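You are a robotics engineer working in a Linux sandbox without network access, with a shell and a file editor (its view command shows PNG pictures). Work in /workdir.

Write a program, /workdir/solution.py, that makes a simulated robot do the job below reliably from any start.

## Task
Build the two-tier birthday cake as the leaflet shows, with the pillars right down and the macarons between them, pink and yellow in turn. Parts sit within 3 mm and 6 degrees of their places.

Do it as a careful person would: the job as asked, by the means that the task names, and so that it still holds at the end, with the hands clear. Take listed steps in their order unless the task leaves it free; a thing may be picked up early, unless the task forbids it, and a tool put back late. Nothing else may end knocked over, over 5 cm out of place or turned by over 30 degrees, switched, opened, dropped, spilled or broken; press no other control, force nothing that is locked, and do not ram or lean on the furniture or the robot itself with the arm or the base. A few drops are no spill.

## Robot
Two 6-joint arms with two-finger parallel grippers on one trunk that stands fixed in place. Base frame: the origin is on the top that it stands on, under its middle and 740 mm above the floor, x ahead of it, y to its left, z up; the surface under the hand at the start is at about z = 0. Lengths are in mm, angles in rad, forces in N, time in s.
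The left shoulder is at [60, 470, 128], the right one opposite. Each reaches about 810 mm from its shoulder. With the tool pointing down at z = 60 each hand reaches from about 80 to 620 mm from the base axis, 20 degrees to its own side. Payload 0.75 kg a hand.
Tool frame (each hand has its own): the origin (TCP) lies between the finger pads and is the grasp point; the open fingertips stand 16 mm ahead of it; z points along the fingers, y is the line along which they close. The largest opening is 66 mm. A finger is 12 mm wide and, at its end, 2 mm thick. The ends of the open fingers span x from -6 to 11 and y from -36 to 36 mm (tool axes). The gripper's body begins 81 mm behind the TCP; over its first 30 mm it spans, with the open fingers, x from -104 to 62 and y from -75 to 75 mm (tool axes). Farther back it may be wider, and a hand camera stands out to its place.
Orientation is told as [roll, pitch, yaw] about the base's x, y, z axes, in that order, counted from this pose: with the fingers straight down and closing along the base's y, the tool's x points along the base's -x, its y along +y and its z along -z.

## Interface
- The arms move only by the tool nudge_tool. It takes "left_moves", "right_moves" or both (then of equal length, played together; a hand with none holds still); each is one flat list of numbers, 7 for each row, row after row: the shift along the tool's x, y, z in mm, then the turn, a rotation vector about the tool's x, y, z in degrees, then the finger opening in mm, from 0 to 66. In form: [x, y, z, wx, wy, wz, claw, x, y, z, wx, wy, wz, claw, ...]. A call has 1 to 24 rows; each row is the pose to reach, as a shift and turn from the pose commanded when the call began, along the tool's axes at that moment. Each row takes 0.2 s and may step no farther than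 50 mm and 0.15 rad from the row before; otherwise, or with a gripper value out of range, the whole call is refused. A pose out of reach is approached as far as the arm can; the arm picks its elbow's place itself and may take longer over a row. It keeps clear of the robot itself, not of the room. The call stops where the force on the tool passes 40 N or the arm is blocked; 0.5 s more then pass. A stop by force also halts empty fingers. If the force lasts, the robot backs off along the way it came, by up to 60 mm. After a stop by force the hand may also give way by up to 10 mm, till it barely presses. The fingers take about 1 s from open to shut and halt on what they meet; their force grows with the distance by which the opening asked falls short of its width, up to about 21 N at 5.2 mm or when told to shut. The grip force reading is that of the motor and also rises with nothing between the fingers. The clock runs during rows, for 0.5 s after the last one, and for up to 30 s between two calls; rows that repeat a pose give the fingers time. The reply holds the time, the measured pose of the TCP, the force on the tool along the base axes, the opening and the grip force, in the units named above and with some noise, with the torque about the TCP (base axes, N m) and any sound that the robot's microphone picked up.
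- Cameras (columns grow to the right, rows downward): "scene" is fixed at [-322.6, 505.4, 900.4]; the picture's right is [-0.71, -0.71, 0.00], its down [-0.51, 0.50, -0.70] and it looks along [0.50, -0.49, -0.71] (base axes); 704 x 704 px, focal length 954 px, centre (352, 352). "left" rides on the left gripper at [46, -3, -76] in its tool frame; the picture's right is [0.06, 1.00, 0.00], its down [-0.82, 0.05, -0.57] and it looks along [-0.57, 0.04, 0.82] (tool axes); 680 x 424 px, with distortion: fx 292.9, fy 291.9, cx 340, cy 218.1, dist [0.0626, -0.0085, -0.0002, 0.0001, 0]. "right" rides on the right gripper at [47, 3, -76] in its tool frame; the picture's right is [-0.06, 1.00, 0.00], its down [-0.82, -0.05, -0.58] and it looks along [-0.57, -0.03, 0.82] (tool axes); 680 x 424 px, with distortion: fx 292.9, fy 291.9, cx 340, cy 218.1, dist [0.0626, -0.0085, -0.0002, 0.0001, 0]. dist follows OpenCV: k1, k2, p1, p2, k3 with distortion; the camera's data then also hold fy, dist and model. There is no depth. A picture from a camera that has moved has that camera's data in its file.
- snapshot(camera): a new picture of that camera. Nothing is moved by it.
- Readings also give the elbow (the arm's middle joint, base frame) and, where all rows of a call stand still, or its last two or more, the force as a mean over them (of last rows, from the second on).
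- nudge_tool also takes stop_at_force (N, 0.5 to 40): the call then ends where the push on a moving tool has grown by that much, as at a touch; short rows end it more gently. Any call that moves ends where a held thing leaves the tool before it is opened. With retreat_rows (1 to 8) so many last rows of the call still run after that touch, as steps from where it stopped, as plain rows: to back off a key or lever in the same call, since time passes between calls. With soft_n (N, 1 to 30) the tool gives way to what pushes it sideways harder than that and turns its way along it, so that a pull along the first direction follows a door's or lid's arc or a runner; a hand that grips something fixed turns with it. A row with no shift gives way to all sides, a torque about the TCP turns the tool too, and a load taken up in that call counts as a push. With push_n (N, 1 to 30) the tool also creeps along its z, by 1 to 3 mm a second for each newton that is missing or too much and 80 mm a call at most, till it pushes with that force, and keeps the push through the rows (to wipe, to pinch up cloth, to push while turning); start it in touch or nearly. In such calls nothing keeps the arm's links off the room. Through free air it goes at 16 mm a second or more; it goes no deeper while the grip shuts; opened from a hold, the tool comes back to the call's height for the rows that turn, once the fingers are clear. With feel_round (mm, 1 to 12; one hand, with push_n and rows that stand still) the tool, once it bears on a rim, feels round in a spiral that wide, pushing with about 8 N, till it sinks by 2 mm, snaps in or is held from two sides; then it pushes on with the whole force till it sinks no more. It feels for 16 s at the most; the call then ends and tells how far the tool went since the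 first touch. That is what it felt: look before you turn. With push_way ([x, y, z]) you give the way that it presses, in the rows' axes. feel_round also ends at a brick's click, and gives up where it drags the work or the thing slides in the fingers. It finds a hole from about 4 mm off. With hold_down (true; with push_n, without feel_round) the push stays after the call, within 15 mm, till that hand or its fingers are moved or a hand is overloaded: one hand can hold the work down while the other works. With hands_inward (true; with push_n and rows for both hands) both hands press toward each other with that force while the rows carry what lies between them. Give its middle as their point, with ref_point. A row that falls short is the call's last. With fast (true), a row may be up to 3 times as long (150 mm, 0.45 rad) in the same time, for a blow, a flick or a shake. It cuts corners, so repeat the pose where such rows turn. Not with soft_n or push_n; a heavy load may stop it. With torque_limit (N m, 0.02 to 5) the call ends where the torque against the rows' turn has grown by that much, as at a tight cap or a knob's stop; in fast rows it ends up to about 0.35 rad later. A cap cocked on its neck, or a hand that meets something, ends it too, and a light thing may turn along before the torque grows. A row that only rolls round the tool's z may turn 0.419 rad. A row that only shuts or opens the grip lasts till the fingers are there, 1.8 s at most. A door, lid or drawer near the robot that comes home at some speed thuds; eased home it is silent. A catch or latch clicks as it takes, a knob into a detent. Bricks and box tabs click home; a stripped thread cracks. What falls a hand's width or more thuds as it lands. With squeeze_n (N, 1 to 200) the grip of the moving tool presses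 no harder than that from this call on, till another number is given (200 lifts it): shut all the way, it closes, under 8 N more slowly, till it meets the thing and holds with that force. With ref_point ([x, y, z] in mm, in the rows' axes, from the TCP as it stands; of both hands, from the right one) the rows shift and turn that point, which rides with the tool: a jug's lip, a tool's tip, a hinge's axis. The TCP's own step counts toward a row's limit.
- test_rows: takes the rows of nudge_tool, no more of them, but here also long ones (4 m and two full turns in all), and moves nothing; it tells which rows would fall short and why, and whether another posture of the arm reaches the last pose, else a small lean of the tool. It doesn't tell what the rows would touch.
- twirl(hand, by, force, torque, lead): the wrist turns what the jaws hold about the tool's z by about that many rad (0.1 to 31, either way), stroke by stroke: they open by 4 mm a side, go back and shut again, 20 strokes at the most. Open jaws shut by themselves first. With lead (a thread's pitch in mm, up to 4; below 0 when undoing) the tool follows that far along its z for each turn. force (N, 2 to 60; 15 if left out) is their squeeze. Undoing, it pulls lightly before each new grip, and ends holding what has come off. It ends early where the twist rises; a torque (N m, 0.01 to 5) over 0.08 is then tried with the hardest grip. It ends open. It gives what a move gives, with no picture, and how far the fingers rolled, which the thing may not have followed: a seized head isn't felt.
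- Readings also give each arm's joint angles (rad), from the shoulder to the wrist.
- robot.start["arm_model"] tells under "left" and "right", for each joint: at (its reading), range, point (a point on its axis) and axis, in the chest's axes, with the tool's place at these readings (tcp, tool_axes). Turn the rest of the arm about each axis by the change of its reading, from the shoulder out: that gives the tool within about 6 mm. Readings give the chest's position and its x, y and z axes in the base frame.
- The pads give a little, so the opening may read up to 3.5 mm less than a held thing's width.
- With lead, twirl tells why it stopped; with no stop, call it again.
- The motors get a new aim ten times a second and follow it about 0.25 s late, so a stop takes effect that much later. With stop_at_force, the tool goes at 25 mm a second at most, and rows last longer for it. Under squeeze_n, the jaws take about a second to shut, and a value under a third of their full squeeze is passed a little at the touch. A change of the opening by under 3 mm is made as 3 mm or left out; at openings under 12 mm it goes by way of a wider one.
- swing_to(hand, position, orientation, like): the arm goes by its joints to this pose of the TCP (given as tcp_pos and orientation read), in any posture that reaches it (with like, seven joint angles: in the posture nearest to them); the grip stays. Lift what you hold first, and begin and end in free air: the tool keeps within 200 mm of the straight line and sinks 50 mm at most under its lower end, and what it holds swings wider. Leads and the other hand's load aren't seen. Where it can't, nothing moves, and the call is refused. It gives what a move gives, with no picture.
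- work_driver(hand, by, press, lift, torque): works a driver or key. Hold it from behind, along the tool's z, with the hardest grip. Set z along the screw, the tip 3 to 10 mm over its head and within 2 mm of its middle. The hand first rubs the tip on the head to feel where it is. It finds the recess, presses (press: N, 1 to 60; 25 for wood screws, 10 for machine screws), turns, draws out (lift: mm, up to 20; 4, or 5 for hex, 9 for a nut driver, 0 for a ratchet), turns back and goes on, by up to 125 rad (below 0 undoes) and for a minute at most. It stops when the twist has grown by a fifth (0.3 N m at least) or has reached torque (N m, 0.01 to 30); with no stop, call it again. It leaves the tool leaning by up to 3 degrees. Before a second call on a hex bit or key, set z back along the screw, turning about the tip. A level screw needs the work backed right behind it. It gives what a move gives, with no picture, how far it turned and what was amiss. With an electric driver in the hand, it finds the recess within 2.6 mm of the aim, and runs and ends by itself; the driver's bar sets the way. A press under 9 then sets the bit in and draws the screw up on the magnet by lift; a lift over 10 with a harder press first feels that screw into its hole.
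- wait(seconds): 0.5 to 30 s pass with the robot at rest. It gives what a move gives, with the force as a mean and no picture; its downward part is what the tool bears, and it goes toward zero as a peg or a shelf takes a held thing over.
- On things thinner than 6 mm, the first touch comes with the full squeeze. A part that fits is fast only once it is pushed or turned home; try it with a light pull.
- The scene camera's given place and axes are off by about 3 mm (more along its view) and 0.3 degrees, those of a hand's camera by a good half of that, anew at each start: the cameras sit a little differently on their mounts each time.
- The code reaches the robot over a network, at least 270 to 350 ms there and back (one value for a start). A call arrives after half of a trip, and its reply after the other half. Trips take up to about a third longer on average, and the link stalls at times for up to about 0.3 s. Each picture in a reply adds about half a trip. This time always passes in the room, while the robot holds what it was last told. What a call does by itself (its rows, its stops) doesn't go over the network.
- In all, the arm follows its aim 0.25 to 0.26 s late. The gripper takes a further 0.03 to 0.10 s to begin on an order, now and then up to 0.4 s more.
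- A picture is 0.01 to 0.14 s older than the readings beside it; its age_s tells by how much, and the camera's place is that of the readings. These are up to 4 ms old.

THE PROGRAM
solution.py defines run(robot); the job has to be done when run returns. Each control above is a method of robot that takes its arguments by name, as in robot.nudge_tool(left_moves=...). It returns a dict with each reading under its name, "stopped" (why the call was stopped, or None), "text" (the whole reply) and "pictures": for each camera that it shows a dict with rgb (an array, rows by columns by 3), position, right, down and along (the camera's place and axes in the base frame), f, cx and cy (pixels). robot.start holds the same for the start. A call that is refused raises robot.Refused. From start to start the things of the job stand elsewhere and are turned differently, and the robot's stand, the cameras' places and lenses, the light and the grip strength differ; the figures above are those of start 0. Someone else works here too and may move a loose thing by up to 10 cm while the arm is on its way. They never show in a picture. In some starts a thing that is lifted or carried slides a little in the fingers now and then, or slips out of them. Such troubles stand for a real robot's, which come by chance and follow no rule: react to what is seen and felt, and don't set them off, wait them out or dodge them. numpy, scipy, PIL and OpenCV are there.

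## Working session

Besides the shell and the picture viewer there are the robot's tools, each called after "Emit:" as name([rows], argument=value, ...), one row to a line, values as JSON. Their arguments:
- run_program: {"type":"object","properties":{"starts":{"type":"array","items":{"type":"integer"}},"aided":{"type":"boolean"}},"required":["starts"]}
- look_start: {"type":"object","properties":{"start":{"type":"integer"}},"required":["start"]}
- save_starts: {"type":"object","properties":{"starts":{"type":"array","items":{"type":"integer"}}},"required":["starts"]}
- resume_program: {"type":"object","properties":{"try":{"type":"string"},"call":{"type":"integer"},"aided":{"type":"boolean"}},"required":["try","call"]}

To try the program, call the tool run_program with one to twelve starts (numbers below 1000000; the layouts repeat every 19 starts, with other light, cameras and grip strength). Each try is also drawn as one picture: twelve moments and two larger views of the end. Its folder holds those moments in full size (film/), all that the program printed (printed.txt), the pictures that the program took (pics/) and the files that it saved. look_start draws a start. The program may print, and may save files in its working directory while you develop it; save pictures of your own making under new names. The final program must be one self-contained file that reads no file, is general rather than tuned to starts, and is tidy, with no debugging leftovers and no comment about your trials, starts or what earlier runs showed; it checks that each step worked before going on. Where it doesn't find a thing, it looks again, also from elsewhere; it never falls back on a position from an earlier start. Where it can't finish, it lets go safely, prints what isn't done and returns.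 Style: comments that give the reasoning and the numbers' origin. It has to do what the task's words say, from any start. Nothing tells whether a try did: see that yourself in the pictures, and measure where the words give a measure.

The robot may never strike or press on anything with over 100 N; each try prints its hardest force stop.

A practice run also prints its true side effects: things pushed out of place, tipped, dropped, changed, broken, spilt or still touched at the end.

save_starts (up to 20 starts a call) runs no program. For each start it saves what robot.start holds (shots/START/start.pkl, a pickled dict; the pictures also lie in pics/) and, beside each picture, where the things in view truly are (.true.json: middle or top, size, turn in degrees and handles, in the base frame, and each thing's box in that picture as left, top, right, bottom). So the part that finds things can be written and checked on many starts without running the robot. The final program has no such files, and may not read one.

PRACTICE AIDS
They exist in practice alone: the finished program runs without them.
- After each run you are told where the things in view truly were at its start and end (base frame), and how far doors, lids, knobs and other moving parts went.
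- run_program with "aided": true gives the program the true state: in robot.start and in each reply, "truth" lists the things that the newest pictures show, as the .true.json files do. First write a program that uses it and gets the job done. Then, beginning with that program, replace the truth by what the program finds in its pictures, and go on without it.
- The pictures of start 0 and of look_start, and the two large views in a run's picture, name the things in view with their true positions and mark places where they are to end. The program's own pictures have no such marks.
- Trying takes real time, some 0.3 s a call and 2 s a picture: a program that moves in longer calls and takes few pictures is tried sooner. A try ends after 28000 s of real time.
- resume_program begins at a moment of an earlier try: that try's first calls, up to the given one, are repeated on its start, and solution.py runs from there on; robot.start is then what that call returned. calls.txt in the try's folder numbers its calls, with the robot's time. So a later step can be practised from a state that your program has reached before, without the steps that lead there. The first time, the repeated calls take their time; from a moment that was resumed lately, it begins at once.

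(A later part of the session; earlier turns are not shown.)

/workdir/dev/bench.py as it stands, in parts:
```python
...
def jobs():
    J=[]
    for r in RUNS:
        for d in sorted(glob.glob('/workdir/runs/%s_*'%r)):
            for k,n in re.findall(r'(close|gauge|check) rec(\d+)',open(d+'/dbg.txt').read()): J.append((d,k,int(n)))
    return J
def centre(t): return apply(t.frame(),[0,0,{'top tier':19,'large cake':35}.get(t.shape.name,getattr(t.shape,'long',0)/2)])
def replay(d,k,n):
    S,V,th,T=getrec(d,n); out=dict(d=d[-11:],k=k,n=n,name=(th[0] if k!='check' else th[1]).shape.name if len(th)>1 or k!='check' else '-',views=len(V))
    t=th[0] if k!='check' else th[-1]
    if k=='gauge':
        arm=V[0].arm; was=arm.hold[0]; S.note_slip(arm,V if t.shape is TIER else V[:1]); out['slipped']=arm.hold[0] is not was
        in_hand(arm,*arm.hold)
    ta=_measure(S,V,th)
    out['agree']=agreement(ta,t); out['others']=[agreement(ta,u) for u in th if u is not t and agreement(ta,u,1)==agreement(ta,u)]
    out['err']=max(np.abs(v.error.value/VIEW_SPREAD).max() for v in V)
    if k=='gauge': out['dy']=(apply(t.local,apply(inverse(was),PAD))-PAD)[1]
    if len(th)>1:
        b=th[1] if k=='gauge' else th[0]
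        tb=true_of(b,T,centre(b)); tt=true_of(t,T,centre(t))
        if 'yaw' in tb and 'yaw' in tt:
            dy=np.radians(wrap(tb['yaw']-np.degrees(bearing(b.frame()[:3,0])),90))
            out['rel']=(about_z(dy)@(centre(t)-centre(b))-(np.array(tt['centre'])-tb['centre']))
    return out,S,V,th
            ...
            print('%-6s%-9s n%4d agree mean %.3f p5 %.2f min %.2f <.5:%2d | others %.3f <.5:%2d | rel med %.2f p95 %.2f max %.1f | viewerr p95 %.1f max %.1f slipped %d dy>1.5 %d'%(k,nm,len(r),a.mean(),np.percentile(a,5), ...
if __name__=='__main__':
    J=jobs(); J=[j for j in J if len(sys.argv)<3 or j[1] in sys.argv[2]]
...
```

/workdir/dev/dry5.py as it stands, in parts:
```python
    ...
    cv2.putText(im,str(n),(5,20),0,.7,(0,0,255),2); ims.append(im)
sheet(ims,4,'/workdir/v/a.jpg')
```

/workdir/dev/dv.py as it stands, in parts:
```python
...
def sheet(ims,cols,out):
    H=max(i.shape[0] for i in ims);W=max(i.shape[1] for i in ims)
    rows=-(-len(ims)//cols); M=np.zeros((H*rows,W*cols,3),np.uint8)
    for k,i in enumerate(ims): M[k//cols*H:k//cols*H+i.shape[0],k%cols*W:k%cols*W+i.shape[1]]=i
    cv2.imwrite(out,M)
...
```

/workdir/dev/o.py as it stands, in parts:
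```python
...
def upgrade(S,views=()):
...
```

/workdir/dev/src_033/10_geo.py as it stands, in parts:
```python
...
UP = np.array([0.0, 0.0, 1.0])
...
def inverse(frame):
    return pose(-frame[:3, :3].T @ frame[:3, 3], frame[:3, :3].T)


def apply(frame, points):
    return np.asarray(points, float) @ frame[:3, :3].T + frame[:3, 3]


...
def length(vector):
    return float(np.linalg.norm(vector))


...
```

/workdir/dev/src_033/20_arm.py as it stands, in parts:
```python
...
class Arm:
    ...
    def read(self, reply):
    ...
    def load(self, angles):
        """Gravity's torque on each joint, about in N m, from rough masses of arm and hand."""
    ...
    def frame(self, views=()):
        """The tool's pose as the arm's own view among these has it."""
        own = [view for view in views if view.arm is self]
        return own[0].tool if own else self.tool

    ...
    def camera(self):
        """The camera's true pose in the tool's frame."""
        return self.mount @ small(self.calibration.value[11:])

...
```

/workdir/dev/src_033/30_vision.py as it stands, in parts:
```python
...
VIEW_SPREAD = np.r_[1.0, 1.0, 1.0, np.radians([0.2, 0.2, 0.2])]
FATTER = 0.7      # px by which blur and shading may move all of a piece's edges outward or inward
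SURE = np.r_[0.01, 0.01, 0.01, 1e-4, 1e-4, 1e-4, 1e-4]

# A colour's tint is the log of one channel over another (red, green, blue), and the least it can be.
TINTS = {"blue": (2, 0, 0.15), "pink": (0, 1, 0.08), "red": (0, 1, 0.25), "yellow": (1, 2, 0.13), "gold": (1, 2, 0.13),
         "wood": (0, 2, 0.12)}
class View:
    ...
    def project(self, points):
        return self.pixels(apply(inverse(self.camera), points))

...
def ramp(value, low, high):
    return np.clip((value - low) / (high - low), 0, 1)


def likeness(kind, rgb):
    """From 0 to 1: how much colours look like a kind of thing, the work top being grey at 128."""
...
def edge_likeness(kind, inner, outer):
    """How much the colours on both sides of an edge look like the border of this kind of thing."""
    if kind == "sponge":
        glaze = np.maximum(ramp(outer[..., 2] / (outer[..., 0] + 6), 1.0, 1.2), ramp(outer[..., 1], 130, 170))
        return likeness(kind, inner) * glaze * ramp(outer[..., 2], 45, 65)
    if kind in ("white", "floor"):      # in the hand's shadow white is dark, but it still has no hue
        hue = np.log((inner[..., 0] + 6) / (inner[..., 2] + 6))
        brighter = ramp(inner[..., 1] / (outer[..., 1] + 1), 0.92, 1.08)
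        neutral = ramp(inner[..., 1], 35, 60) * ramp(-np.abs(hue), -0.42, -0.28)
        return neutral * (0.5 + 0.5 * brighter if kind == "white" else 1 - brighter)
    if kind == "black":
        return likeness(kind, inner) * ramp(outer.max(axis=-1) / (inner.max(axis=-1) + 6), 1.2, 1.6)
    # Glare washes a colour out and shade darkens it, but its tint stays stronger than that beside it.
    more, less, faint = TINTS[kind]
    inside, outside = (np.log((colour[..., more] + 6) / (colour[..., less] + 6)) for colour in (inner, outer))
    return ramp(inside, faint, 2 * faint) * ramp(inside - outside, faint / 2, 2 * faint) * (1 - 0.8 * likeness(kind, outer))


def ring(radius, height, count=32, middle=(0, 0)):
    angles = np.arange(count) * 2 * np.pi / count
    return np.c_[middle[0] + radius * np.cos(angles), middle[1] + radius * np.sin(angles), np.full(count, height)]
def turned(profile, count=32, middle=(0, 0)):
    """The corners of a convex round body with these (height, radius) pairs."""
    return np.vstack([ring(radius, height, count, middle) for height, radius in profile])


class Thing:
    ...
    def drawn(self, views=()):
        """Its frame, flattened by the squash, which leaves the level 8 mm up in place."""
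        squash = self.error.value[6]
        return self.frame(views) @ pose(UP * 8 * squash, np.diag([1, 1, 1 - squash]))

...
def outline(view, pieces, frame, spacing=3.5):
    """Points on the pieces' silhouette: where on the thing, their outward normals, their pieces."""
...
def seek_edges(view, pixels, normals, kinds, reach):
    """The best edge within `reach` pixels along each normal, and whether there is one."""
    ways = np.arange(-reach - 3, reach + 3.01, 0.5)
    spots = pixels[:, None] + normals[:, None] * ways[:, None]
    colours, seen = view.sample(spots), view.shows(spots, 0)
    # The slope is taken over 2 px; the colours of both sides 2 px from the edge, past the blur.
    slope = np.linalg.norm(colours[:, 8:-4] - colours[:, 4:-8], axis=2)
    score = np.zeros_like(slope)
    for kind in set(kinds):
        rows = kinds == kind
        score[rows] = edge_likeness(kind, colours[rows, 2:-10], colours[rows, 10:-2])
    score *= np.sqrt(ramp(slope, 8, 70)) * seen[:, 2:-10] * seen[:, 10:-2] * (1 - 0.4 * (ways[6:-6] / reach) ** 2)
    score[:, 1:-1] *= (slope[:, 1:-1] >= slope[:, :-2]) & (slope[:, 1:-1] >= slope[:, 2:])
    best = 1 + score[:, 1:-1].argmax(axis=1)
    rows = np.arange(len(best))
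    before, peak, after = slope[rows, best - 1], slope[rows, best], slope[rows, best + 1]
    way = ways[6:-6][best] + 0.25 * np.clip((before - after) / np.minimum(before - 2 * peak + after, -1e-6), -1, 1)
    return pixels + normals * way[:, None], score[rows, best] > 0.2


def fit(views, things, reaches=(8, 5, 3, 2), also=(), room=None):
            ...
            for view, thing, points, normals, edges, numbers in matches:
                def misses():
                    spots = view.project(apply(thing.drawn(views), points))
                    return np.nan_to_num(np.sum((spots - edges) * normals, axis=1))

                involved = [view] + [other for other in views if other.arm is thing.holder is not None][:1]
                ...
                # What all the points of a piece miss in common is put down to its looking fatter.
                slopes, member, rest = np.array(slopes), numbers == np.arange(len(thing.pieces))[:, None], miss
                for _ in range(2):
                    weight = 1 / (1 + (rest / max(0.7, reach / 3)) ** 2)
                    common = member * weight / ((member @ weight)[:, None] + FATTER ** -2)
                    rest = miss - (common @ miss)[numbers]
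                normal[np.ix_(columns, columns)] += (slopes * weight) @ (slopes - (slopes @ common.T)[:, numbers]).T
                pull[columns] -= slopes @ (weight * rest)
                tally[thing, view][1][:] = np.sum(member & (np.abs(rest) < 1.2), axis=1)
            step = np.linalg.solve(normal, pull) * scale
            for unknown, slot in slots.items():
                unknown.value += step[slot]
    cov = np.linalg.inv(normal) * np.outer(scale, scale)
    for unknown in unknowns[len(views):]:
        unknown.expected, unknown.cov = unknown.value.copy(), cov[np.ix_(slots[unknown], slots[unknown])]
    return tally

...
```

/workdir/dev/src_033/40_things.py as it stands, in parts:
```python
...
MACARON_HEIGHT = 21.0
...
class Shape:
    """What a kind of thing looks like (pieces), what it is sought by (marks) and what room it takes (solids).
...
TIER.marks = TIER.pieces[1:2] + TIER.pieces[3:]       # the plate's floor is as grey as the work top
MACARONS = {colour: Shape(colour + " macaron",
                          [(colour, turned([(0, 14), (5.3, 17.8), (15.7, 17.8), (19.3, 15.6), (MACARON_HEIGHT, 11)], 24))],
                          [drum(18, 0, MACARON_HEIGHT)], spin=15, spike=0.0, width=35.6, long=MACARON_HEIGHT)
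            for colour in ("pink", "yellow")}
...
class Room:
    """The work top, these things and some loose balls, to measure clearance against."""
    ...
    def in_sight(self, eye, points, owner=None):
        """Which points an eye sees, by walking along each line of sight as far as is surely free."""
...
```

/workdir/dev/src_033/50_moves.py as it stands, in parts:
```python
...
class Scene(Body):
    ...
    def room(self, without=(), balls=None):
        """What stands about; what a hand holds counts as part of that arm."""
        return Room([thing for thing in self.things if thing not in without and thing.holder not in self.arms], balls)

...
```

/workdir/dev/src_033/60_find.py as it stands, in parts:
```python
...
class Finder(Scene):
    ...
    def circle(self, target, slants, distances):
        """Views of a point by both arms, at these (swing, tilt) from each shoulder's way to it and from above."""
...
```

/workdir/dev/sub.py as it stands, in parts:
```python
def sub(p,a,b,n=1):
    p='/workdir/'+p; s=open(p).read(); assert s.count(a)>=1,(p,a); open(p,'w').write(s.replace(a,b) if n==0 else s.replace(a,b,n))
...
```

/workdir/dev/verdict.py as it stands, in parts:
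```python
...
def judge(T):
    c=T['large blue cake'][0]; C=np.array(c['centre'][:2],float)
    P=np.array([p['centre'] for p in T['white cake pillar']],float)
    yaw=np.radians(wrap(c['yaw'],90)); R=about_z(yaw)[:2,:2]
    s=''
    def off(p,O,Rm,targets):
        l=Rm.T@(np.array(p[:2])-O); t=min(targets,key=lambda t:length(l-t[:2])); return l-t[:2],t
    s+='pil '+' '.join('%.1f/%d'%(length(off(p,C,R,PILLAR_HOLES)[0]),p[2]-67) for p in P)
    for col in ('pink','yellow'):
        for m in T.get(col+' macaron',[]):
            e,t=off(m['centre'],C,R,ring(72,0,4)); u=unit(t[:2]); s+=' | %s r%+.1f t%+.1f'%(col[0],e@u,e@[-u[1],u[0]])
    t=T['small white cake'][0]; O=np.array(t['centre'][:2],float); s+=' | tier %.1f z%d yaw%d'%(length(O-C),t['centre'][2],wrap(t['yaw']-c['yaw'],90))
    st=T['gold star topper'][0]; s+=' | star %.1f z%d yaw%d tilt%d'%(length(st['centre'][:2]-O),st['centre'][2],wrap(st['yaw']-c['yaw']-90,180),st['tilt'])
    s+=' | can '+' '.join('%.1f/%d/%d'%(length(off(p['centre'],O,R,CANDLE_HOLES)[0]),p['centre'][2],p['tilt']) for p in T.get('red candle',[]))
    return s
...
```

View /workdir/runs/033_start52/film.png

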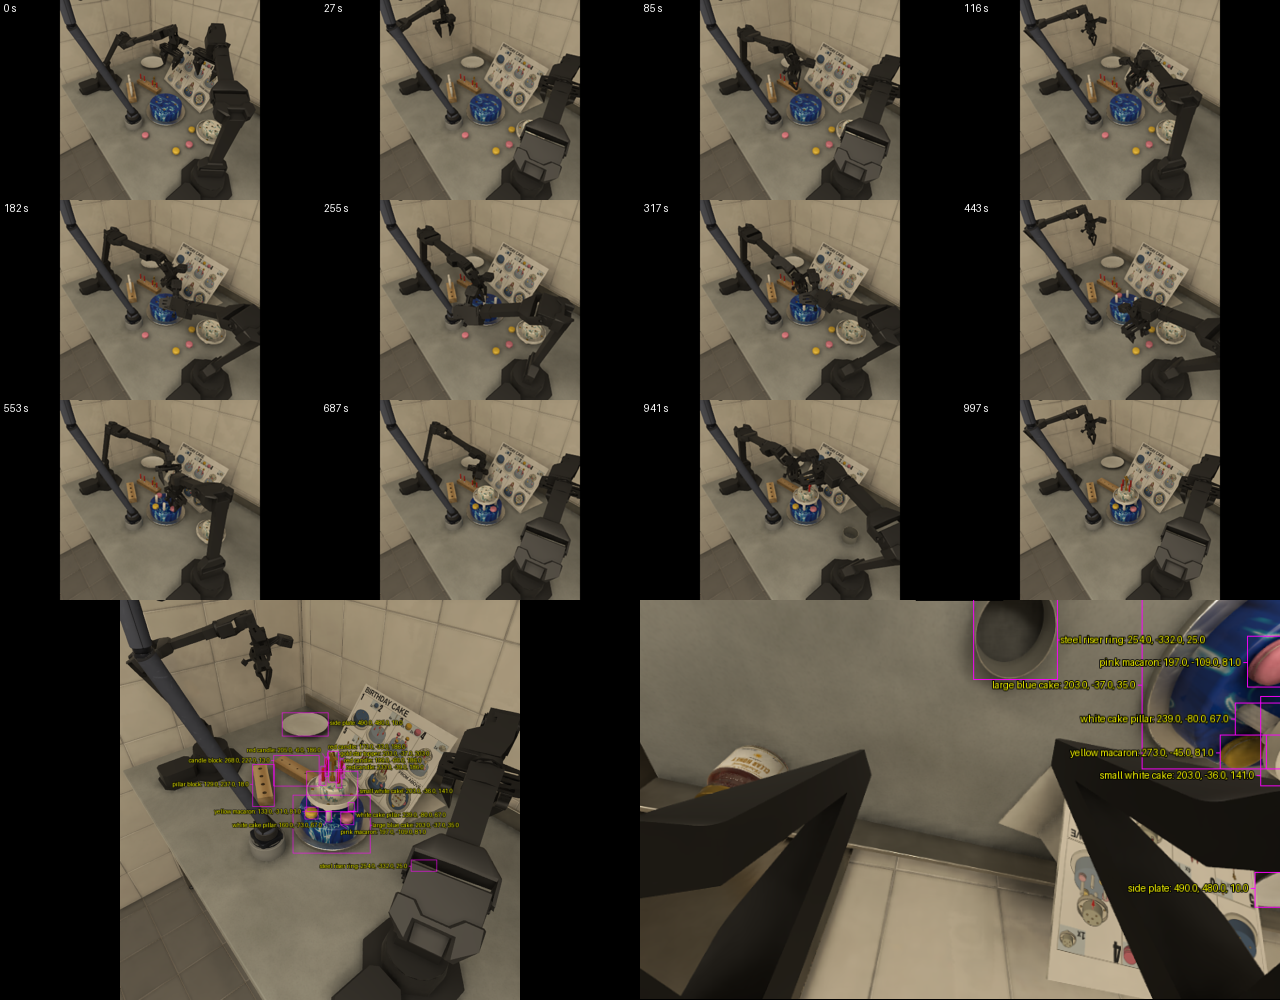

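```bash
cd /workdir; cat dev/sub.py; sed -i "s/wrap(st\['yaw'\]-c\['yaw'\]-90,180)/wrap(st['yaw']-c['yaw'],90)/" dev/verdict.py
cat > /tmp/e.py <<'E'
exec(open('/workdir/dev/sub.py').read())
sub('30_vision','''        brighter = ramp(inner[..., 1] / (outer[..., 1] + 1), 0.92, 1.08)
        neutral = ramp(inner[..., 1], 35, 60) * ramp(-np.abs(hue), -0.42, -0.28)
        return neutral * (0.5 + 0.5 * brighter if kind == "white" else 1 - brighter)
''','''        brighter = ramp(inner[..., 1] / (outer[..., 1] + 1), 0.92, 1.08)
        neutral = ramp(inner[..., 1], 35, 60) * ramp(-np.abs(hue), -0.42, -0.28)
        paler = ramp(np.abs(np.log((outer[..., 0] + 6) / (outer[..., 2] + 6))) - np.abs(hue), 0.1, 0.25)
        return neutral * (np.maximum(0.5 + 0.3 * brighter, paler) if kind == "white" else 1 - brighter)
''')
sub('30_vision','''    # Glare washes a colour out and shade darkens it, but its tint stays stronger than that beside it.
    more, less, faint = TINTS[kind]
    inside, outside = (np.log((colour[..., more] + 6) / (colour[..., less] + 6)) for colour in (inner, outer))
    return ramp(inside, faint, 2 * faint) * ramp(inside - outside, faint / 2, 2 * faint) * (1 - 0.8 * likeness(kind, outer))
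''','''    # Glare washes a colour out and shade darkens it, but its tint stays stronger than that beside it.
    # The shadow of a bright thing takes on its tint too, but is much darker.
    more, less, faint = TINTS[kind]
    inside, outside = (np.log((colour[..., more] + 6) / (colour[..., less] + 6)) for colour in (inner, outer))
    stronger = ramp(inside - outside, faint / 2, 2 * faint) * (1 - 0.8 * likeness(kind, outer))
    shadow = ramp(inner[..., more] / (outer[..., more] + 6), 1.5, 2.2) * ramp(-outer[..., more], -90, -60)
    return ramp(inside, faint, 2 * faint) * ramp(inner[..., more] - inner[..., less], 8, 24) * np.maximum(stronger, shadow)
''')
sub('30_vision','''    score[:, 1:-1] *= (slope[:, 1:-1] >= slope[:, :-2]) & (slope[:, 1:-1] >= slope[:, 2:])
    best = 1 + score[:, 1:-1].argmax(axis=1)
''','''    score[:, 1:-1] *= (slope[:, 1:-1] >= slope[:, :-2]) & (slope[:, 1:-1] >= slope[:, 2:])
    # A facet can be a stronger edge than the border. So edges are favoured that agree on one shift of the whole outline.
    shifts = normals @ (np.mgrid[-10:11, -10:11].reshape(2, -1) * reach / 10)
    spread = cv2.GaussianBlur(np.float32(np.pad(score, ((0, 0), (reach, reach)))), (0, 1), 1.2 + reach / 10)
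    votes = np.take_along_axis(spread, np.int32(np.round(2 * shifts)) + 3 * reach, axis=1).sum(axis=0)
    favour = 0.25 + np.exp(-((ways[6:-6] - shifts[:, votes.argmax(), None]) / (1 + reach / 5)) ** 2)
    best = 1 + (score * favour)[:, 1:-1].argmax(axis=1)
''')
E
python3 /tmp/e.py; export OMP_NUM_THREADS=1 OPENBLAS_NUM_THREADS=1; python3 dev/bench.py v1
```

```text
def sub(p,a,b,n=1):
    p='/workdir/'+p; s=open(p).read(); assert s.count(a)>=1,(p,a); open(p,'w').write(s.replace(a,b) if n==0 else s.replace(a,b,n))
def cut(p,a,b,new):
    """replace from the start of a up to (not including) b; b=None means to the end"""
    p='/workdir/'+p; s=open(p).read(); i=s.index(a); j=len(s) if b is None else s.index(b,i); open(p,'w').write(s[:i]+new+s[j:])
close pillar    n 120 agree mean 0.804 p5 0.17 min 0.11 <.5:10 | others 1.000 <.5: 0 | rel med 0.00 p95 0.00 max 0.0 | viewerr p95 0.9 max 1.7 slipped 0 dy>1.5 0
close macaron   n 117 agree mean 0.925 p5 0.78 min 0.69 <.5: 0 | others 1.000 <.5: 0 | rel med 0.00 p95 0.00 max 0.0 | viewerr p95 0.5 max 0.9 slipped 0 dy>1.5 0
close top tier  n  16 agree mean 0.873 p5 0.85 min 0.85 <.5: 0 | others 1.000 <.5: 0 | rel med 0.00 p95 0.00 max 0.0 | viewerr p95 1.9 max 2.2 slipped 0 dy>1.5 0
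close star      n  24 agree mean 0.682 p5 0.41 min 0.39 <.5: 3 | others 1.000 <.5: 0 | rel med 0.00 p95 0.00 max 0.0 | viewerr p95 1.2 max 1.3 slipped 0 dy>1.5 0
close candle    n  75 agree mean 0.790 p5 0.64 min 0.58 <.5: 0 | others 1.000 <.5: 0 | rel med 0.00 p95 0.00 max 0.0 | viewerr p95 1.4 max 2.1 slipped 0 dy>1.5 0
gauge pillar    n 126 agree mean 0.761 p5 0.62 min 0.50 <.5: 1 | others 0.904 <.5: 0 | rel med 0.82 p95 1.89 max 2.1 | viewerr p95 1.6 max 1.9 slipped 0 dy>1.5 0
gauge macaron   n 122 agree mean 0.837 p5 0.58 min 0.22 <.5: 6 | others 0.861 <.5: 5 | rel med 1.21 p95 2.77 max 11.3 | viewerr p95 1.8 max 2.6 slipped 5 dy>1.5 2
gauge top tier  n  32 agree mean 0.785 p5 0.69 min 0.59 <.5: 0 | others 0.690 <.5: 8 | rel med 1.38 p95 2.48 max 3.2 | viewerr p95 3.1 max 3.7 slipped 6 dy>1.5 1
gauge star      n  24 agree mean 0.806 p5 0.65 min 0.62 <.5: 0 | others 0.839 <.5: 0 | rel med 1.16 p95 3.10 max 3.8 | viewerr p95 1.8 max 2.4 slipped 0 dy>1.5 0
gauge candle    n  83 agree mean 0.775 p5 0.69 min 0.66 <.5: 0 | others 0.813 <.5: 0 | rel med 0.80 p95 2.04 max 2.2 | viewerr p95 1.7 max 2.1 slipped 0 dy>1.5 0
check pillar    n  45 agree mean 0.934 p5 0.86 min 0.81 <.5: 0 | others 0.930 <.5: 0 | rel med 0.77 p95 1.25 max 1.6 | viewerr p95 1.7 max 1.8 slipped 0 dy>1.5 0
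check macaron   n  36 agree mean 0.956 p5 0.89 min 0.89 <.5: 0 | others 0.803 <.5: 0 | rel med 0.98 p95 1.59 max 2.0 | viewerr p95 1.7 max 2.4 slipped 0 dy>1.5 0
check top tier  n   7 agree mean 0.833 p5 0.73 min 0.72 <.5: 0 | others 0.612 <.5: 1 | rel med 0.86 p95 1.34 max 1.5 | viewerr p95 1.7 max 1.9 slipped 0 dy>1.5 0
check star      n  13 agree mean 0.834 p5 0.75 min 0.73 <.5: 0 | others 0.825 <.5: 0 | rel med 0.66 p95 1.65 max 2.2 | viewerr p95 1.9 max 2.1 slipped 0 dy>1.5 0
check candle    n  25 agree mean 0.845 p5 0.80 min 0.76 <.5: 0 | others 0.902 <.5: 0 | rel med 0.49 p95 1.16 max 1.2 | viewerr p95 1.8 max 3.4 slipped 0 dy>1.5 0
112 sTraceback (most recent call last):
  File "/tmp/e.py", line 2, in <module>
    sub('30_vision','''        brighter = ramp(inner[..., 1] / (outer[..., 1] + 1), 0.92, 1.08)
    ~~~^^^^^^^^^^^^^^^^^^^^^^^^^^^^^^^^^^^^^^^^^^^^^^^^^^^^^^^^^^^^^^^^^^^^^^^^^^^^^^^^^^^^^^^^
            neutral = ramp(inner[..., 1], 35, 60) * ramp(-np.abs(hue), -0.42, -0.28)
            ^^^^^^^^^^^^^^^^^^^^^^^^^^^^^^^^^^^^^^^^^^^^^^^^^^^^^^^^^^^^^^^^^^^^^^^^
    ...<4 lines>...
            return neutral * (np.maximum(0.5 + 0.3 * brighter, paler) if kind == "white" else 1 - brighter)
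            ^^^^^^^^^^^^^^^^^^^^^^^^^^^^^^^^^^^^^^^^^^^^^^^^^^^^^^^^^^^^^^^^^^^^^^^^^^^^^^^^^^^^^^^^^^^^^^^
    ''')
    ^^^^
  File "<string>", line 2, in sub
FileNotFoundError: [Errno 2] No such file or directory: '/workdir/30_vision'
```

```bash
cd /workdir; cat > dev/sub.py <<'E'
import glob
def _p(p): return '/workdir/'+p if '/' in p else glob.glob('/workdir/src/'+p+'*')[0]
def sub(p,a,b,n=1):
    p=_p(p); s=open(p).read(); assert s.count(a)>=1,(p,a); open(p,'w').write(s.replace(a,b) if n==0 else s.replace(a,b,n))
def cut(p,a,b,new):
    """replace from the start of a up to (not including) b; b=None means to the end"""
    p=_p(p); s=open(p).read(); i=s.index(a); j=len(s) if b is None else s.index(b,i); open(p,'w').write(s[:i]+new+s[j:])
E
cp /tmp/b_v1.pkl /tmp/b_base.pkl; python3 /tmp/e.py && export OMP_NUM_THREADS=1 OPENBLAS_NUM_THREADS=1 && python3 dev/bench.py v1
```

```text
close pillar    n 120 agree mean 0.857 p5 0.70 min 0.63 <.5: 0 | others 1.000 <.5: 0 | rel med 0.00 p95 0.00 max 0.0 | viewerr p95 1.1 max 1.5 slipped 0 dy>1.5 0
close macaron   n 117 agree mean 0.932 p5 0.79 min 0.69 <.5: 0 | others 1.000 <.5: 0 | rel med 0.00 p95 0.00 max 0.0 | viewerr p95 0.5 max 0.9 slipped 0 dy>1.5 0
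close top tier  n  16 agree mean 0.873 p5 0.85 min 0.84 <.5: 0 | others 1.000 <.5: 0 | rel med 0.00 p95 0.00 max 0.0 | viewerr p95 1.9 max 2.2 slipped 0 dy>1.5 0
close star      n  24 agree mean 0.776 p5 0.71 min 0.55 <.5: 0 | others 1.000 <.5: 0 | rel med 0.00 p95 0.00 max 0.0 | viewerr p95 1.2 max 1.3 slipped 0 dy>1.5 0
close candle    n  75 agree mean 0.792 p5 0.64 min 0.60 <.5: 0 | others 1.000 <.5: 0 | rel med 0.00 p95 0.00 max 0.0 | viewerr p95 1.4 max 2.1 slipped 0 dy>1.5 0
gauge pillar    n 126 agree mean 0.779 p5 0.64 min 0.50 <.5: 0 | others 0.903 <.5: 0 | rel med 0.83 p95 1.77 max 2.2 | viewerr p95 1.6 max 1.9 slipped 0 dy>1.5 0
gauge macaron   n 122 agree mean 0.834 p5 0.58 min 0.27 <.5: 5 | others 0.869 <.5: 2 | rel med 1.23 p95 2.66 max 4.5 | viewerr p95 1.8 max 2.7 slipped 3 dy>1.5 1
gauge top tier  n  32 agree mean 0.800 p5 0.72 min 0.71 <.5: 0 | others 0.710 <.5: 7 | rel med 1.08 p95 2.69 max 3.7 | viewerr p95 2.3 max 3.7 slipped 5 dy>1.5 0
gauge star      n  24 agree mean 0.830 p5 0.67 min 0.62 <.5: 0 | others 0.849 <.5: 0 | rel med 0.89 p95 1.88 max 3.7 | viewerr p95 1.9 max 2.8 slipped 0 dy>1.5 0
gauge candle    n  83 agree mean 0.755 p5 0.67 min 0.54 <.5: 0 | others 0.816 <.5: 0 | rel med 0.71 p95 1.28 max 1.5 | viewerr p95 1.7 max 2.0 slipped 0 dy>1.5 0
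check pillar    n  45 agree mean 0.931 p5 0.86 min 0.82 <.5: 0 | others 0.929 <.5: 0 | rel med 0.70 p95 1.33 max 1.7 | viewerr p95 1.7 max 1.8 slipped 0 dy>1.5 0
check macaron   n  36 agree mean 0.949 p5 0.89 min 0.88 <.5: 0 | others 0.796 <.5: 0 | rel med 0.96 p95 1.67 max 2.0 | viewerr p95 1.7 max 2.4 slipped 0 dy>1.5 0
check top tier  n   7 agree mean 0.869 p5 0.84 min 0.83 <.5: 0 | others 0.608 <.5: 0 | rel med 0.96 p95 1.38 max 1.5 | viewerr p95 0.9 max 0.9 slipped 0 dy>1.5 0
check star      n  13 agree mean 0.843 p5 0.74 min 0.74 <.5: 0 | others 0.826 <.5: 0 | rel med 0.62 p95 1.20 max 1.3 | viewerr p95 1.9 max 2.1 slipped 0 dy>1.5 0
check candle    n  25 agree mean 0.845 p5 0.80 min 0.76 <.5: 0 | others 0.900 <.5: 0 | rel med 0.57 p95 1.15 max 1.2 | viewerr p95 1.7 max 1.9 slipped 0 dy>1.5 0
113 s
```

```bash
cd /workdir; cat > dev/bshow.py <<'E'
"""bshow.py cols scale start:rec ..."""
import sys
A=sys.argv[1:]; exec(open('/workdir/dev/bench.py').read().split("if __name__")[0])
J={(d.split('start')[1],n):(d,k,n) for d,k,n in jobs()}; ims=[]
def draw(S,V,th,sc=1.5):
    out=[]; room=Room(list(dict.fromkeys(S.things+th)))
    for v in V:
        im=cv2.resize(np.clip(v.rgb,0,255).astype(np.uint8)[...,::-1],None,fx=sc,fy=sc,interpolation=cv2.INTER_CUBIC)
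        for t in th:
            fr=t.drawn(V); pts,nr,num=outline(v,t.pieces,fr)
            if len(pts): ok=room.in_sight(v.camera[:3,3],apply(fr,pts),t); pts,nr,num=pts[ok],nr[ok],num[ok]
            if not len(pts): continue
            px=v.project(apply(fr,pts)); e,g=seek_edges(v,px,nr,np.array([t.pieces[n][0] for n in num]),2)
            for p,q,ok in zip(px,e,g): cv2.circle(im,tuple(int(u) for u in np.round((p+.5)*sc-.5)),1,(0,255,0) if ok and np.linalg.norm(p-q)<1.3 else (0,0,255),-1)
        out.append(im[:int(300*sc),int(70*sc):int(610*sc)].copy())
    return out
if __name__=='__main__':
  for a in A[2:]:
    s,n=a.split(':'); o,S,V,th=replay(*J[s,int(n)]); print(a,o)
    for im in draw(S,V,th,float(A[1])): cv2.putText(im,a,(5,20),0,.7,(0,255,255),2); ims.append(im)
  sheet(ims,int(A[0]),'/workdir/v/a.jpg')
E
python3 - <<'E'
import pickle,numpy as np
np.set_printoptions(precision=1,suppress=True)
R=pickle.load(open('/tmp/b_v1.pkl','rb'))
for o in R:
    if o['agree']<.55 or np.linalg.norm(o.get('rel',np.zeros(3))[:2])>2.2 or min(o['others']+[1])<.5 or o.get('slipped') : print(o['d'][-2:]+':%d'%o['n'],o['k'],o['name'],o['views'],'%.2f'%o['agree'],np.array(o['others']),o.get('rel'),'SL'*o.get('slipped',0),'dy %.1f'%o.get('dy',0))
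E
```

```text
39:33 gauge pink macaron 1 0.33 [] None  dy -0.2
39:40 gauge yellow macaron 1 0.39 [] None  dy -0.2
39:42 gauge yellow macaron 2 0.42 [0.8 0.9 0.9 1. ] [1.2 0.5 0.7] SL dy -0.5
39:43 gauge yellow macaron 2 0.27 [0.4 0.9 0.9 0.6] [ 1.1 -1.7  0.3]  dy 0.4
39:44 gauge yellow macaron 2 0.83 [0.5 0.9 0.8 0.8] [ 0.1 -0.6  0.5] SL dy 1.7
39:59 gauge yellow macaron 2 0.95 [0.8 0.9 0.9 0.9 0.9] [-1.6 -1.6  0.5]  dy -0.1
39:66 gauge pink macaron 2 0.82 [0.8 0.9 0.9 0.8 0.8] [ 0.9 -2.5  0. ]  dy -0.2
39:67 gauge pink macaron 2 0.84 [0.7 0.9 0.9 0.8 0.8] [ 0.4 -2.7  0.1]  dy -0.2
39:72 gauge top tier 2 0.79 [] None SL dy 0.4
39:75 gauge top tier 2 0.83 [0.5 0.8 0.8] [-1.4  0.4  0.4]  dy 0.0
47:63 gauge pink macaron 2 0.82 [0.7 0.9 1.  0.9 0.8] [ 2.1 -1.  -0.4]  dy -0.3
48:67 gauge top tier 2 0.85 [0.8 0.8 0.3 0.6] [-1.9  3.2  1.8]  dy -0.3
48:68 gauge top tier 2 0.86 [0.7 0.9 0.7] [-1.2  2.5  0.6]  dy -0.1
48:69 gauge top tier 2 0.86 [0.8 0.9 0.2 0.7] [0.2 1.6 0.1]  dy -0.1
48:70 gauge top tier 2 0.85 [0.7 0.9 0.3] [ 1.5  1.  -1.3]  dy -0.0
50:20 gauge pillar 1 0.50 [] None  dy 0.4
50:37 gauge pink macaron 2 0.42 [0.5 0.8 0.8 1. ] [ 4.  -1.9 -0.4]  dy 0.7
50:38 gauge pink macaron 2 0.76 [0.6 0.9 0.9 0.9 0.9] [ 1.  -0.7  0.1] SL dy 0.8
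50:83 gauge star 2 0.81 [0.7] [-0.3  3.7 -1.4]  dy 0.0
51:42 gauge yellow macaron 2 0.94 [0.9 1.  1.  1.  0.9] [-0.4  2.9  1.9]  dy -0.3
51:43 gauge yellow macaron 2 0.85 [0.9 1.  1.  0.9 1. ] [-0.5  3.6  1.8]  dy -0.3
51:56 gauge yellow macaron 2 0.88 [0.8 1.  0.8 1.  0.9] [-2.3  0.1 -0.7]  dy -0.4
51:58 gauge yellow macaron 2 0.93 [0.8 1.  0.9 1.  0.9] [-2.4 -0.3 -0.8]  dy -0.5
51:81 gauge top tier 2 0.71 [] None SL dy -0.1
52:43 gauge yellow macaron 2 0.93 [0.9 0.8 0.9 0.9] [1.9 1.6 1.3]  dy 0.1
52:64 gauge top tier 2 0.81 [0.7 0.9 0.5] [0.1 0.5 1.5] SL dy -0.3
54:36 gauge pink macaron 2 0.81 [0.6 0.9 0.9 0.7 1. ] [ 0.6  2.7 -0.7]  dy 0.1
54:65 gauge top tier 2 0.80 [] None SL dy 0.2
54:66 gauge top tier 2 0.76 [0.5 0.8 0.7] [0.7 0.1 2. ]  dy 0.5
54:67 gauge top tier 2 0.73 [0.5 0.6 0.8] [-0.6  0.2  0.9]  dy 0.1
54:68 gauge top tier 2 0.71 [0.5 0.9 0.7] [1.1 0.5 0.8]  dy 0.3
56:62 gauge top tier 2 0.75 [] None SL dy 0.4
56:63 gauge top tier 2 0.77 [0.7 0.7 0.7 0.8] [-1.1  2.2  1.2]  dy -0.2
56:115 gauge candle 1 0.54 [] None  dy 0.7
```

```bash
cd /workdir; python3 dev/bshow.py 2 1.4 39:33 39:40 39:43 50:37 51:43 39:67 | cut -c1-100
```

```text
39:33 {'d': '033_start39', 'k': 'gauge', 'n': 33, 'name': 'pink macaron', 'views': 1, 'slipped': Fal
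39:40 {'d': '033_start39', 'k': 'gauge', 'n': 40, 'name': 'yellow macaron', 'views': 1, 'slipped': F
39:43 {'d': '033_start39', 'k': 'gauge', 'n': 43, 'name': 'yellow macaron', 'views': 2, 'slipped': F
50:37 {'d': '033_start50', 'k': 'gauge', 'n': 37, 'name': 'pink macaron', 'views': 2, 'slipped': Fal
51:43 {'d': '033_start51', 'k': 'gauge', 'n': 43, 'name': 'yellow macaron', 'views': 2, 'slipped': F
39:67 {'d': '033_start39', 'k': 'gauge', 'n': 67, 'name': 'pink macaron', 'views': 2, 'slipped': Fal
```

View /workdir/v/a.jpg

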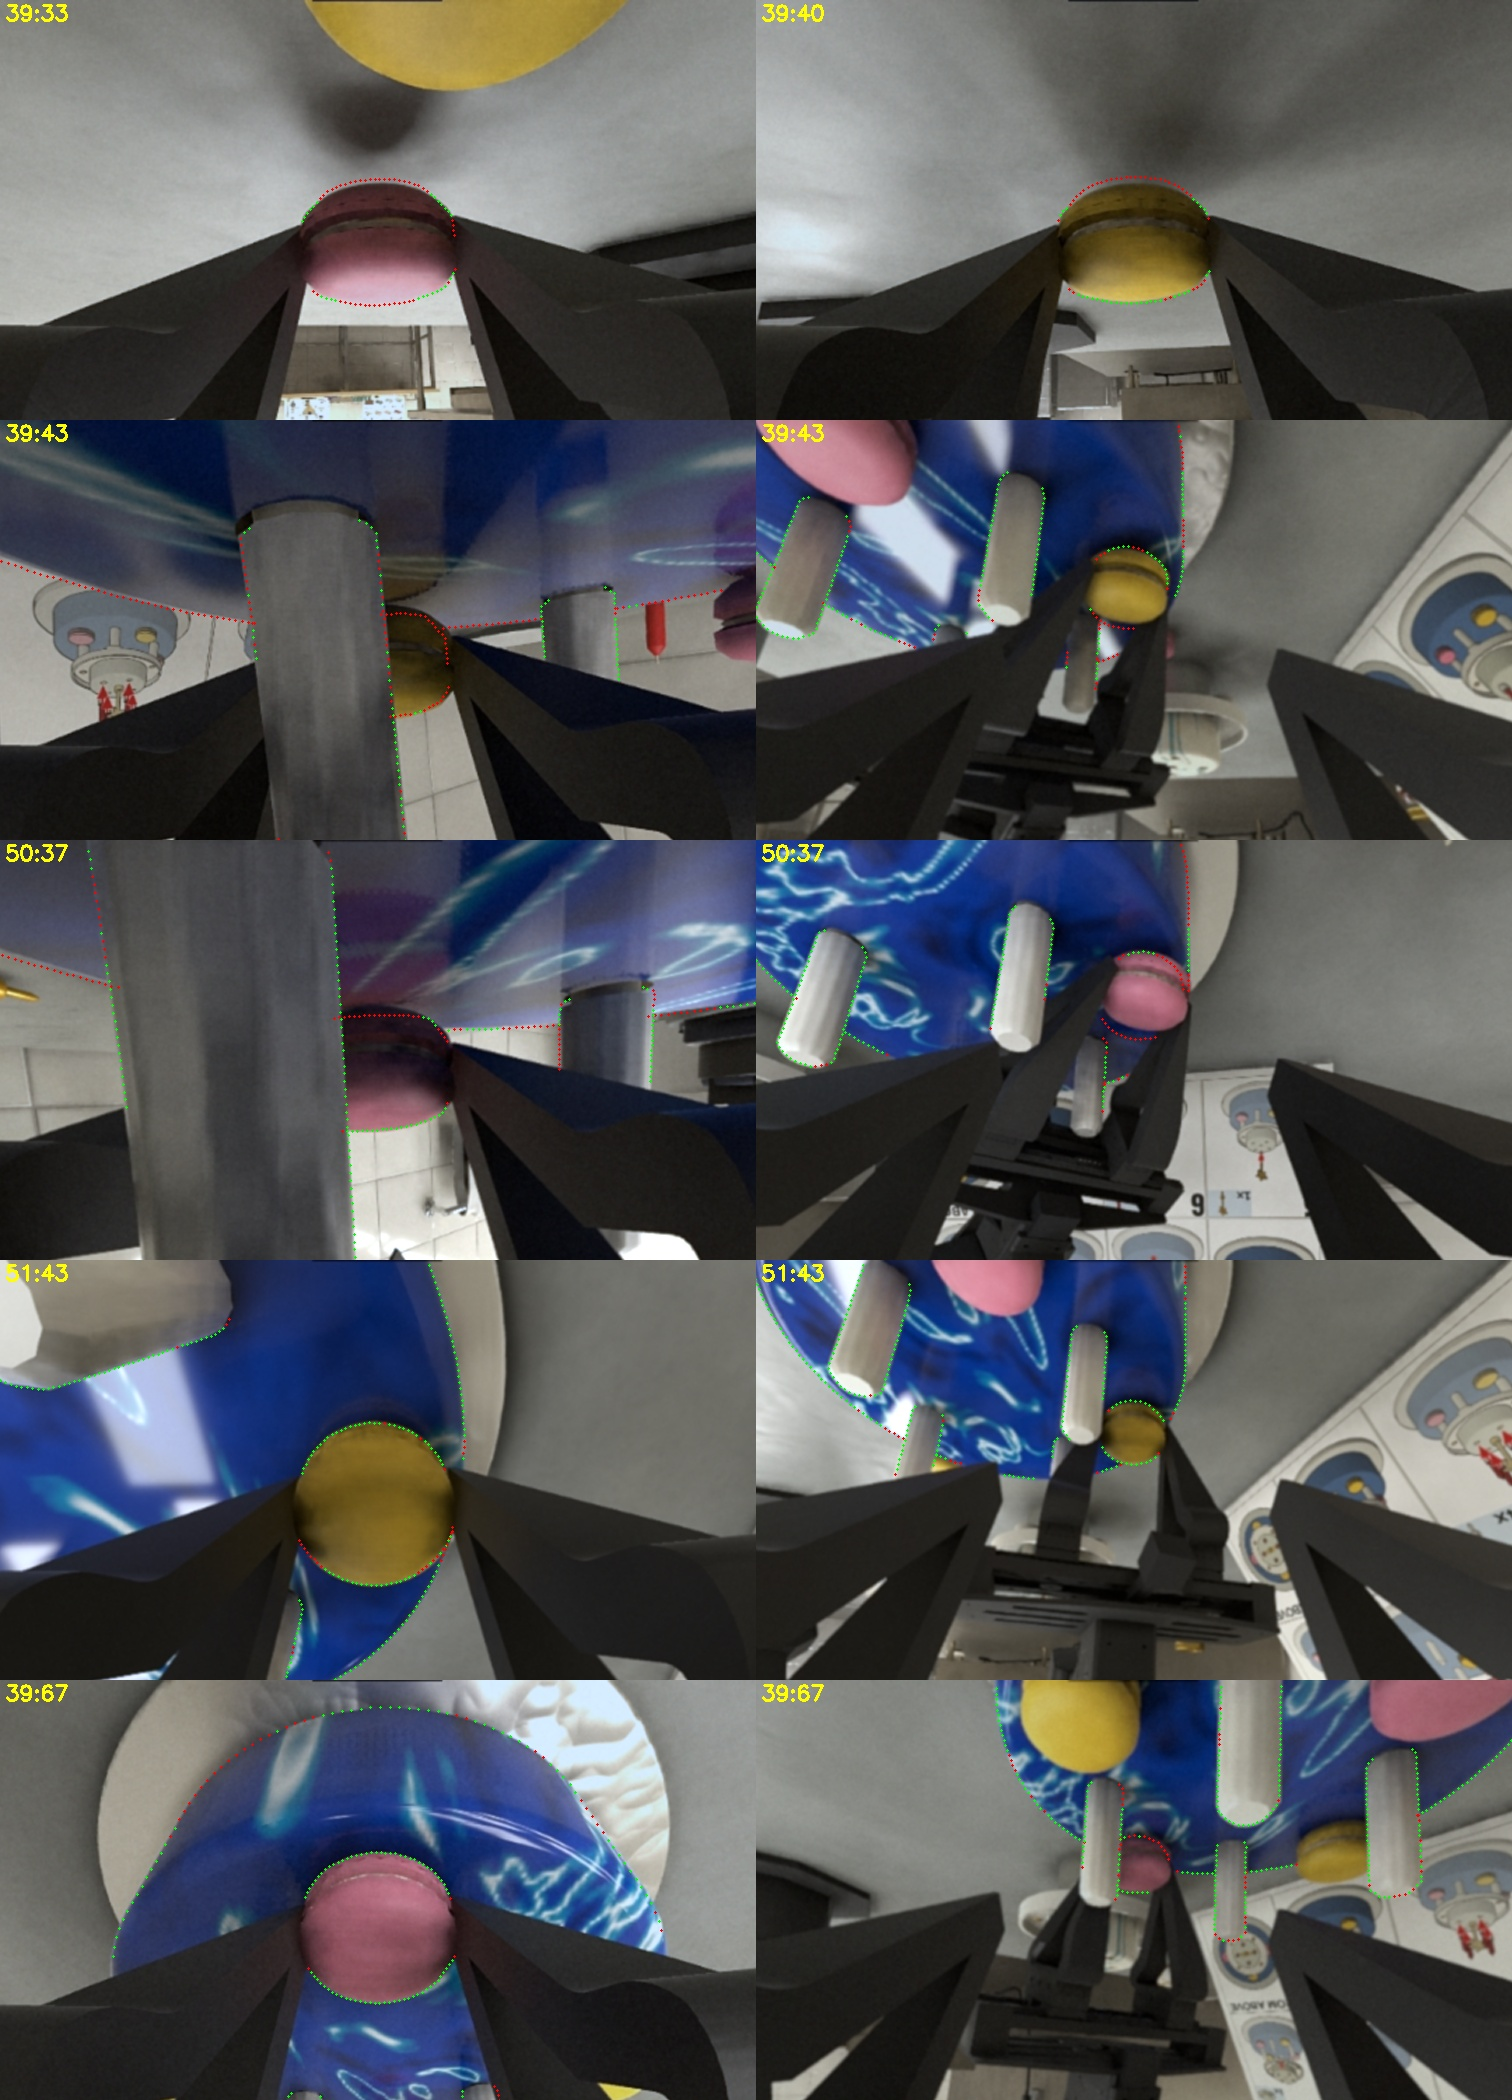

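```bash
cd /workdir; sed -n 60,100p dev/w.py; cat > /tmp/a.py <<'E'
import sys; sys.argv=['']
exec(open('/workdir/dev/bench.py').read().split("if __name__")[0])
# side views of macarons held or about to be: crop and enlarge
ims=[]
for d,k,n in jobs():
    if k=='check': continue
    S,V,th,T=load('%s/rec%03d.pkl'%(d,n))
    if 'macaron' in th[0].shape.name and len(V)==1:
        upgrade(S,V); c=inverse(th[0].frame(V))@V[0].camera; p=c[:3,3]-UP*10; el=np.degrees(np.arcsin(p[2]/length(p)))
        if el<32 and length(p)<150: print(d[-2:],k,n,'el %.0f dist %.0f'%(el,length(p)))
E
python3 /tmp/a.py
```

```text
39 close 31 el 29 dist 139
39 close 32 el 25 dist 112
39 gauge 33 el 21 dist 97
39 close 38 el 30 dist 142
39 close 39 el 25 dist 113
39 gauge 40 el 21 dist 97
39 close 48 el 30 dist 140
39 close 49 el 25 dist 110
39 gauge 50 el 21 dist 96
50 close 32 el 31 dist 137
50 close 33 el 26 dist 109
50 gauge 34 el 22 dist 94
50 close 42 el 31 dist 139
50 close 43 el 26 dist 109
50 gauge 44 el 21 dist 98
51 close 46 el 31 dist 141
51 close 47 el 27 dist 111
51 gauge 48 el 24 dist 96
```

```bash
cd /workdir; cat > /tmp/e.py <<'E'
exec(open('/workdir/dev/sub.py').read())
sub('40_','''MACARONS = {colour: Shape(colour + " macaron",
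                          [(colour, turned([(0, 14), (5.3, 17.8), (15.7, 17.8), (19.3, 15.6), (MACARON_HEIGHT, 11)], 24))],
''','''SHELLS = [(MACARON_HEIGHT / 2 + side * height, radius) for side in (-1, 1) for height, radius in ((5.2, 17.8), (8.8, 15.6), (10.5, 11))]
MACARONS = {colour: Shape(colour + " macaron", [(colour, turned(SHELLS, 24))],
''')
sub('30_','''FATTER = 0.7      # px by which blur and shading may move all of a piece's edges outward or inward
''','''FATTER = 0.7      # px by which blur and shading may move all of a piece's edges outward or inward
NEAR = float(os.environ.get('NEAR', 150))      # mm; from this far the shapes' own errors, half a mm, come to a pixel
''')
sub('30_','''                def misses():
                    spots = view.project(apply(thing.drawn(views), points))
                    return np.nan_to_num(np.sum((spots - edges) * normals, axis=1))
''','''                blur = np.hypot(0.8, NEAR / np.linalg.norm(apply(thing.drawn(views), points) - view.camera[:3, 3], axis=1))

                def misses():
                    spots = view.project(apply(thing.drawn(views), points))
                    return np.nan_to_num(np.sum((spots - edges) * normals, axis=1)) / blur
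''')
sub('30_','''np.sum(member & (np.abs(rest) < 1.2), axis=1)''','''np.sum(member & (np.abs(rest) < 1.0), axis=1)''')
E
python3 /tmp/e.py; cat >> dev/bench.py <<'E'
E
sed -i 's/^def replay(d,k,n):/def replay(d,k,n):\n    global _measure/' dev/bench.py; export OMP_NUM_THREADS=1 OPENBLAS_NUM_THREADS=1 && python3 dev/bench.py v2
```

```text
close pillar    n 120 agree mean 0.870 p5 0.72 min 0.63 <.5: 0 | others 1.000 <.5: 0 | rel med 0.00 p95 0.00 max 0.0 | viewerr p95 0.7 max 1.2 slipped 0 dy>1.5 0
close macaron   n 117 agree mean 0.951 p5 0.80 min 0.71 <.5: 0 | others 1.000 <.5: 0 | rel med 0.00 p95 0.00 max 0.0 | viewerr p95 0.3 max 0.5 slipped 0 dy>1.5 0
close top tier  n  16 agree mean 0.864 p5 0.84 min 0.84 <.5: 0 | others 1.000 <.5: 0 | rel med 0.00 p95 0.00 max 0.0 | viewerr p95 1.8 max 2.2 slipped 0 dy>1.5 0
close star      n  24 agree mean 0.786 p5 0.71 min 0.64 <.5: 0 | others 1.000 <.5: 0 | rel med 0.00 p95 0.00 max 0.0 | viewerr p95 1.2 max 1.2 slipped 0 dy>1.5 0
close candle    n  75 agree mean 0.800 p5 0.62 min 0.59 <.5: 0 | others 1.000 <.5: 0 | rel med 0.00 p95 0.00 max 0.0 | viewerr p95 1.1 max 1.8 slipped 0 dy>1.5 0
gauge pillar    n 126 agree mean 0.794 p5 0.65 min 0.52 <.5: 0 | others 0.890 <.5: 0 | rel med 0.82 p95 1.77 max 2.2 | viewerr p95 1.6 max 2.0 slipped 0 dy>1.5 0
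gauge macaron   n 122 agree mean 0.862 p5 0.64 min 0.21 <.5: 2 | others 0.863 <.5: 4 | rel med 1.16 p95 2.71 max 3.9 | viewerr p95 1.7 max 2.6 slipped 5 dy>1.5 1
gauge top tier  n  32 agree mean 0.785 p5 0.70 min 0.67 <.5: 0 | others 0.709 <.5: 7 | rel med 1.15 p95 2.64 max 3.8 | viewerr p95 1.9 max 3.5 slipped 5 dy>1.5 0
gauge star      n  24 agree mean 0.840 p5 0.65 min 0.62 <.5: 0 | others 0.841 <.5: 0 | rel med 0.82 p95 2.04 max 4.2 | viewerr p95 1.7 max 2.8 slipped 0 dy>1.5 0
gauge candle    n  83 agree mean 0.771 p5 0.68 min 0.59 <.5: 0 | others 0.817 <.5: 0 | rel med 0.70 p95 1.32 max 1.6 | viewerr p95 1.7 max 1.9 slipped 0 dy>1.5 0
check pillar    n  45 agree mean 0.930 p5 0.87 min 0.84 <.5: 0 | others 0.919 <.5: 0 | rel med 0.75 p95 1.33 max 1.6 | viewerr p95 1.7 max 1.8 slipped 0 dy>1.5 0
check macaron   n  36 agree mean 0.958 p5 0.91 min 0.84 <.5: 0 | others 0.785 <.5: 0 | rel med 0.94 p95 1.72 max 1.9 | viewerr p95 1.7 max 2.4 slipped 0 dy>1.5 0
check top tier  n   7 agree mean 0.858 p5 0.83 min 0.82 <.5: 0 | others 0.600 <.5: 1 | rel med 0.97 p95 1.43 max 1.5 | viewerr p95 0.8 max 0.8 slipped 0 dy>1.5 0
check star      n  13 agree mean 0.836 p5 0.72 min 0.71 <.5: 0 | others 0.814 <.5: 0 | rel med 0.64 p95 1.20 max 1.3 | viewerr p95 1.8 max 1.9 slipped 0 dy>1.5 0
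check candle    n  25 agree mean 0.849 p5 0.80 min 0.77 <.5: 0 | others 0.891 <.5: 0 | rel med 0.56 p95 1.14 max 1.2 | viewerr p95 1.6 max 2.1 slipped 0 dy>1.5 0
109 s
```

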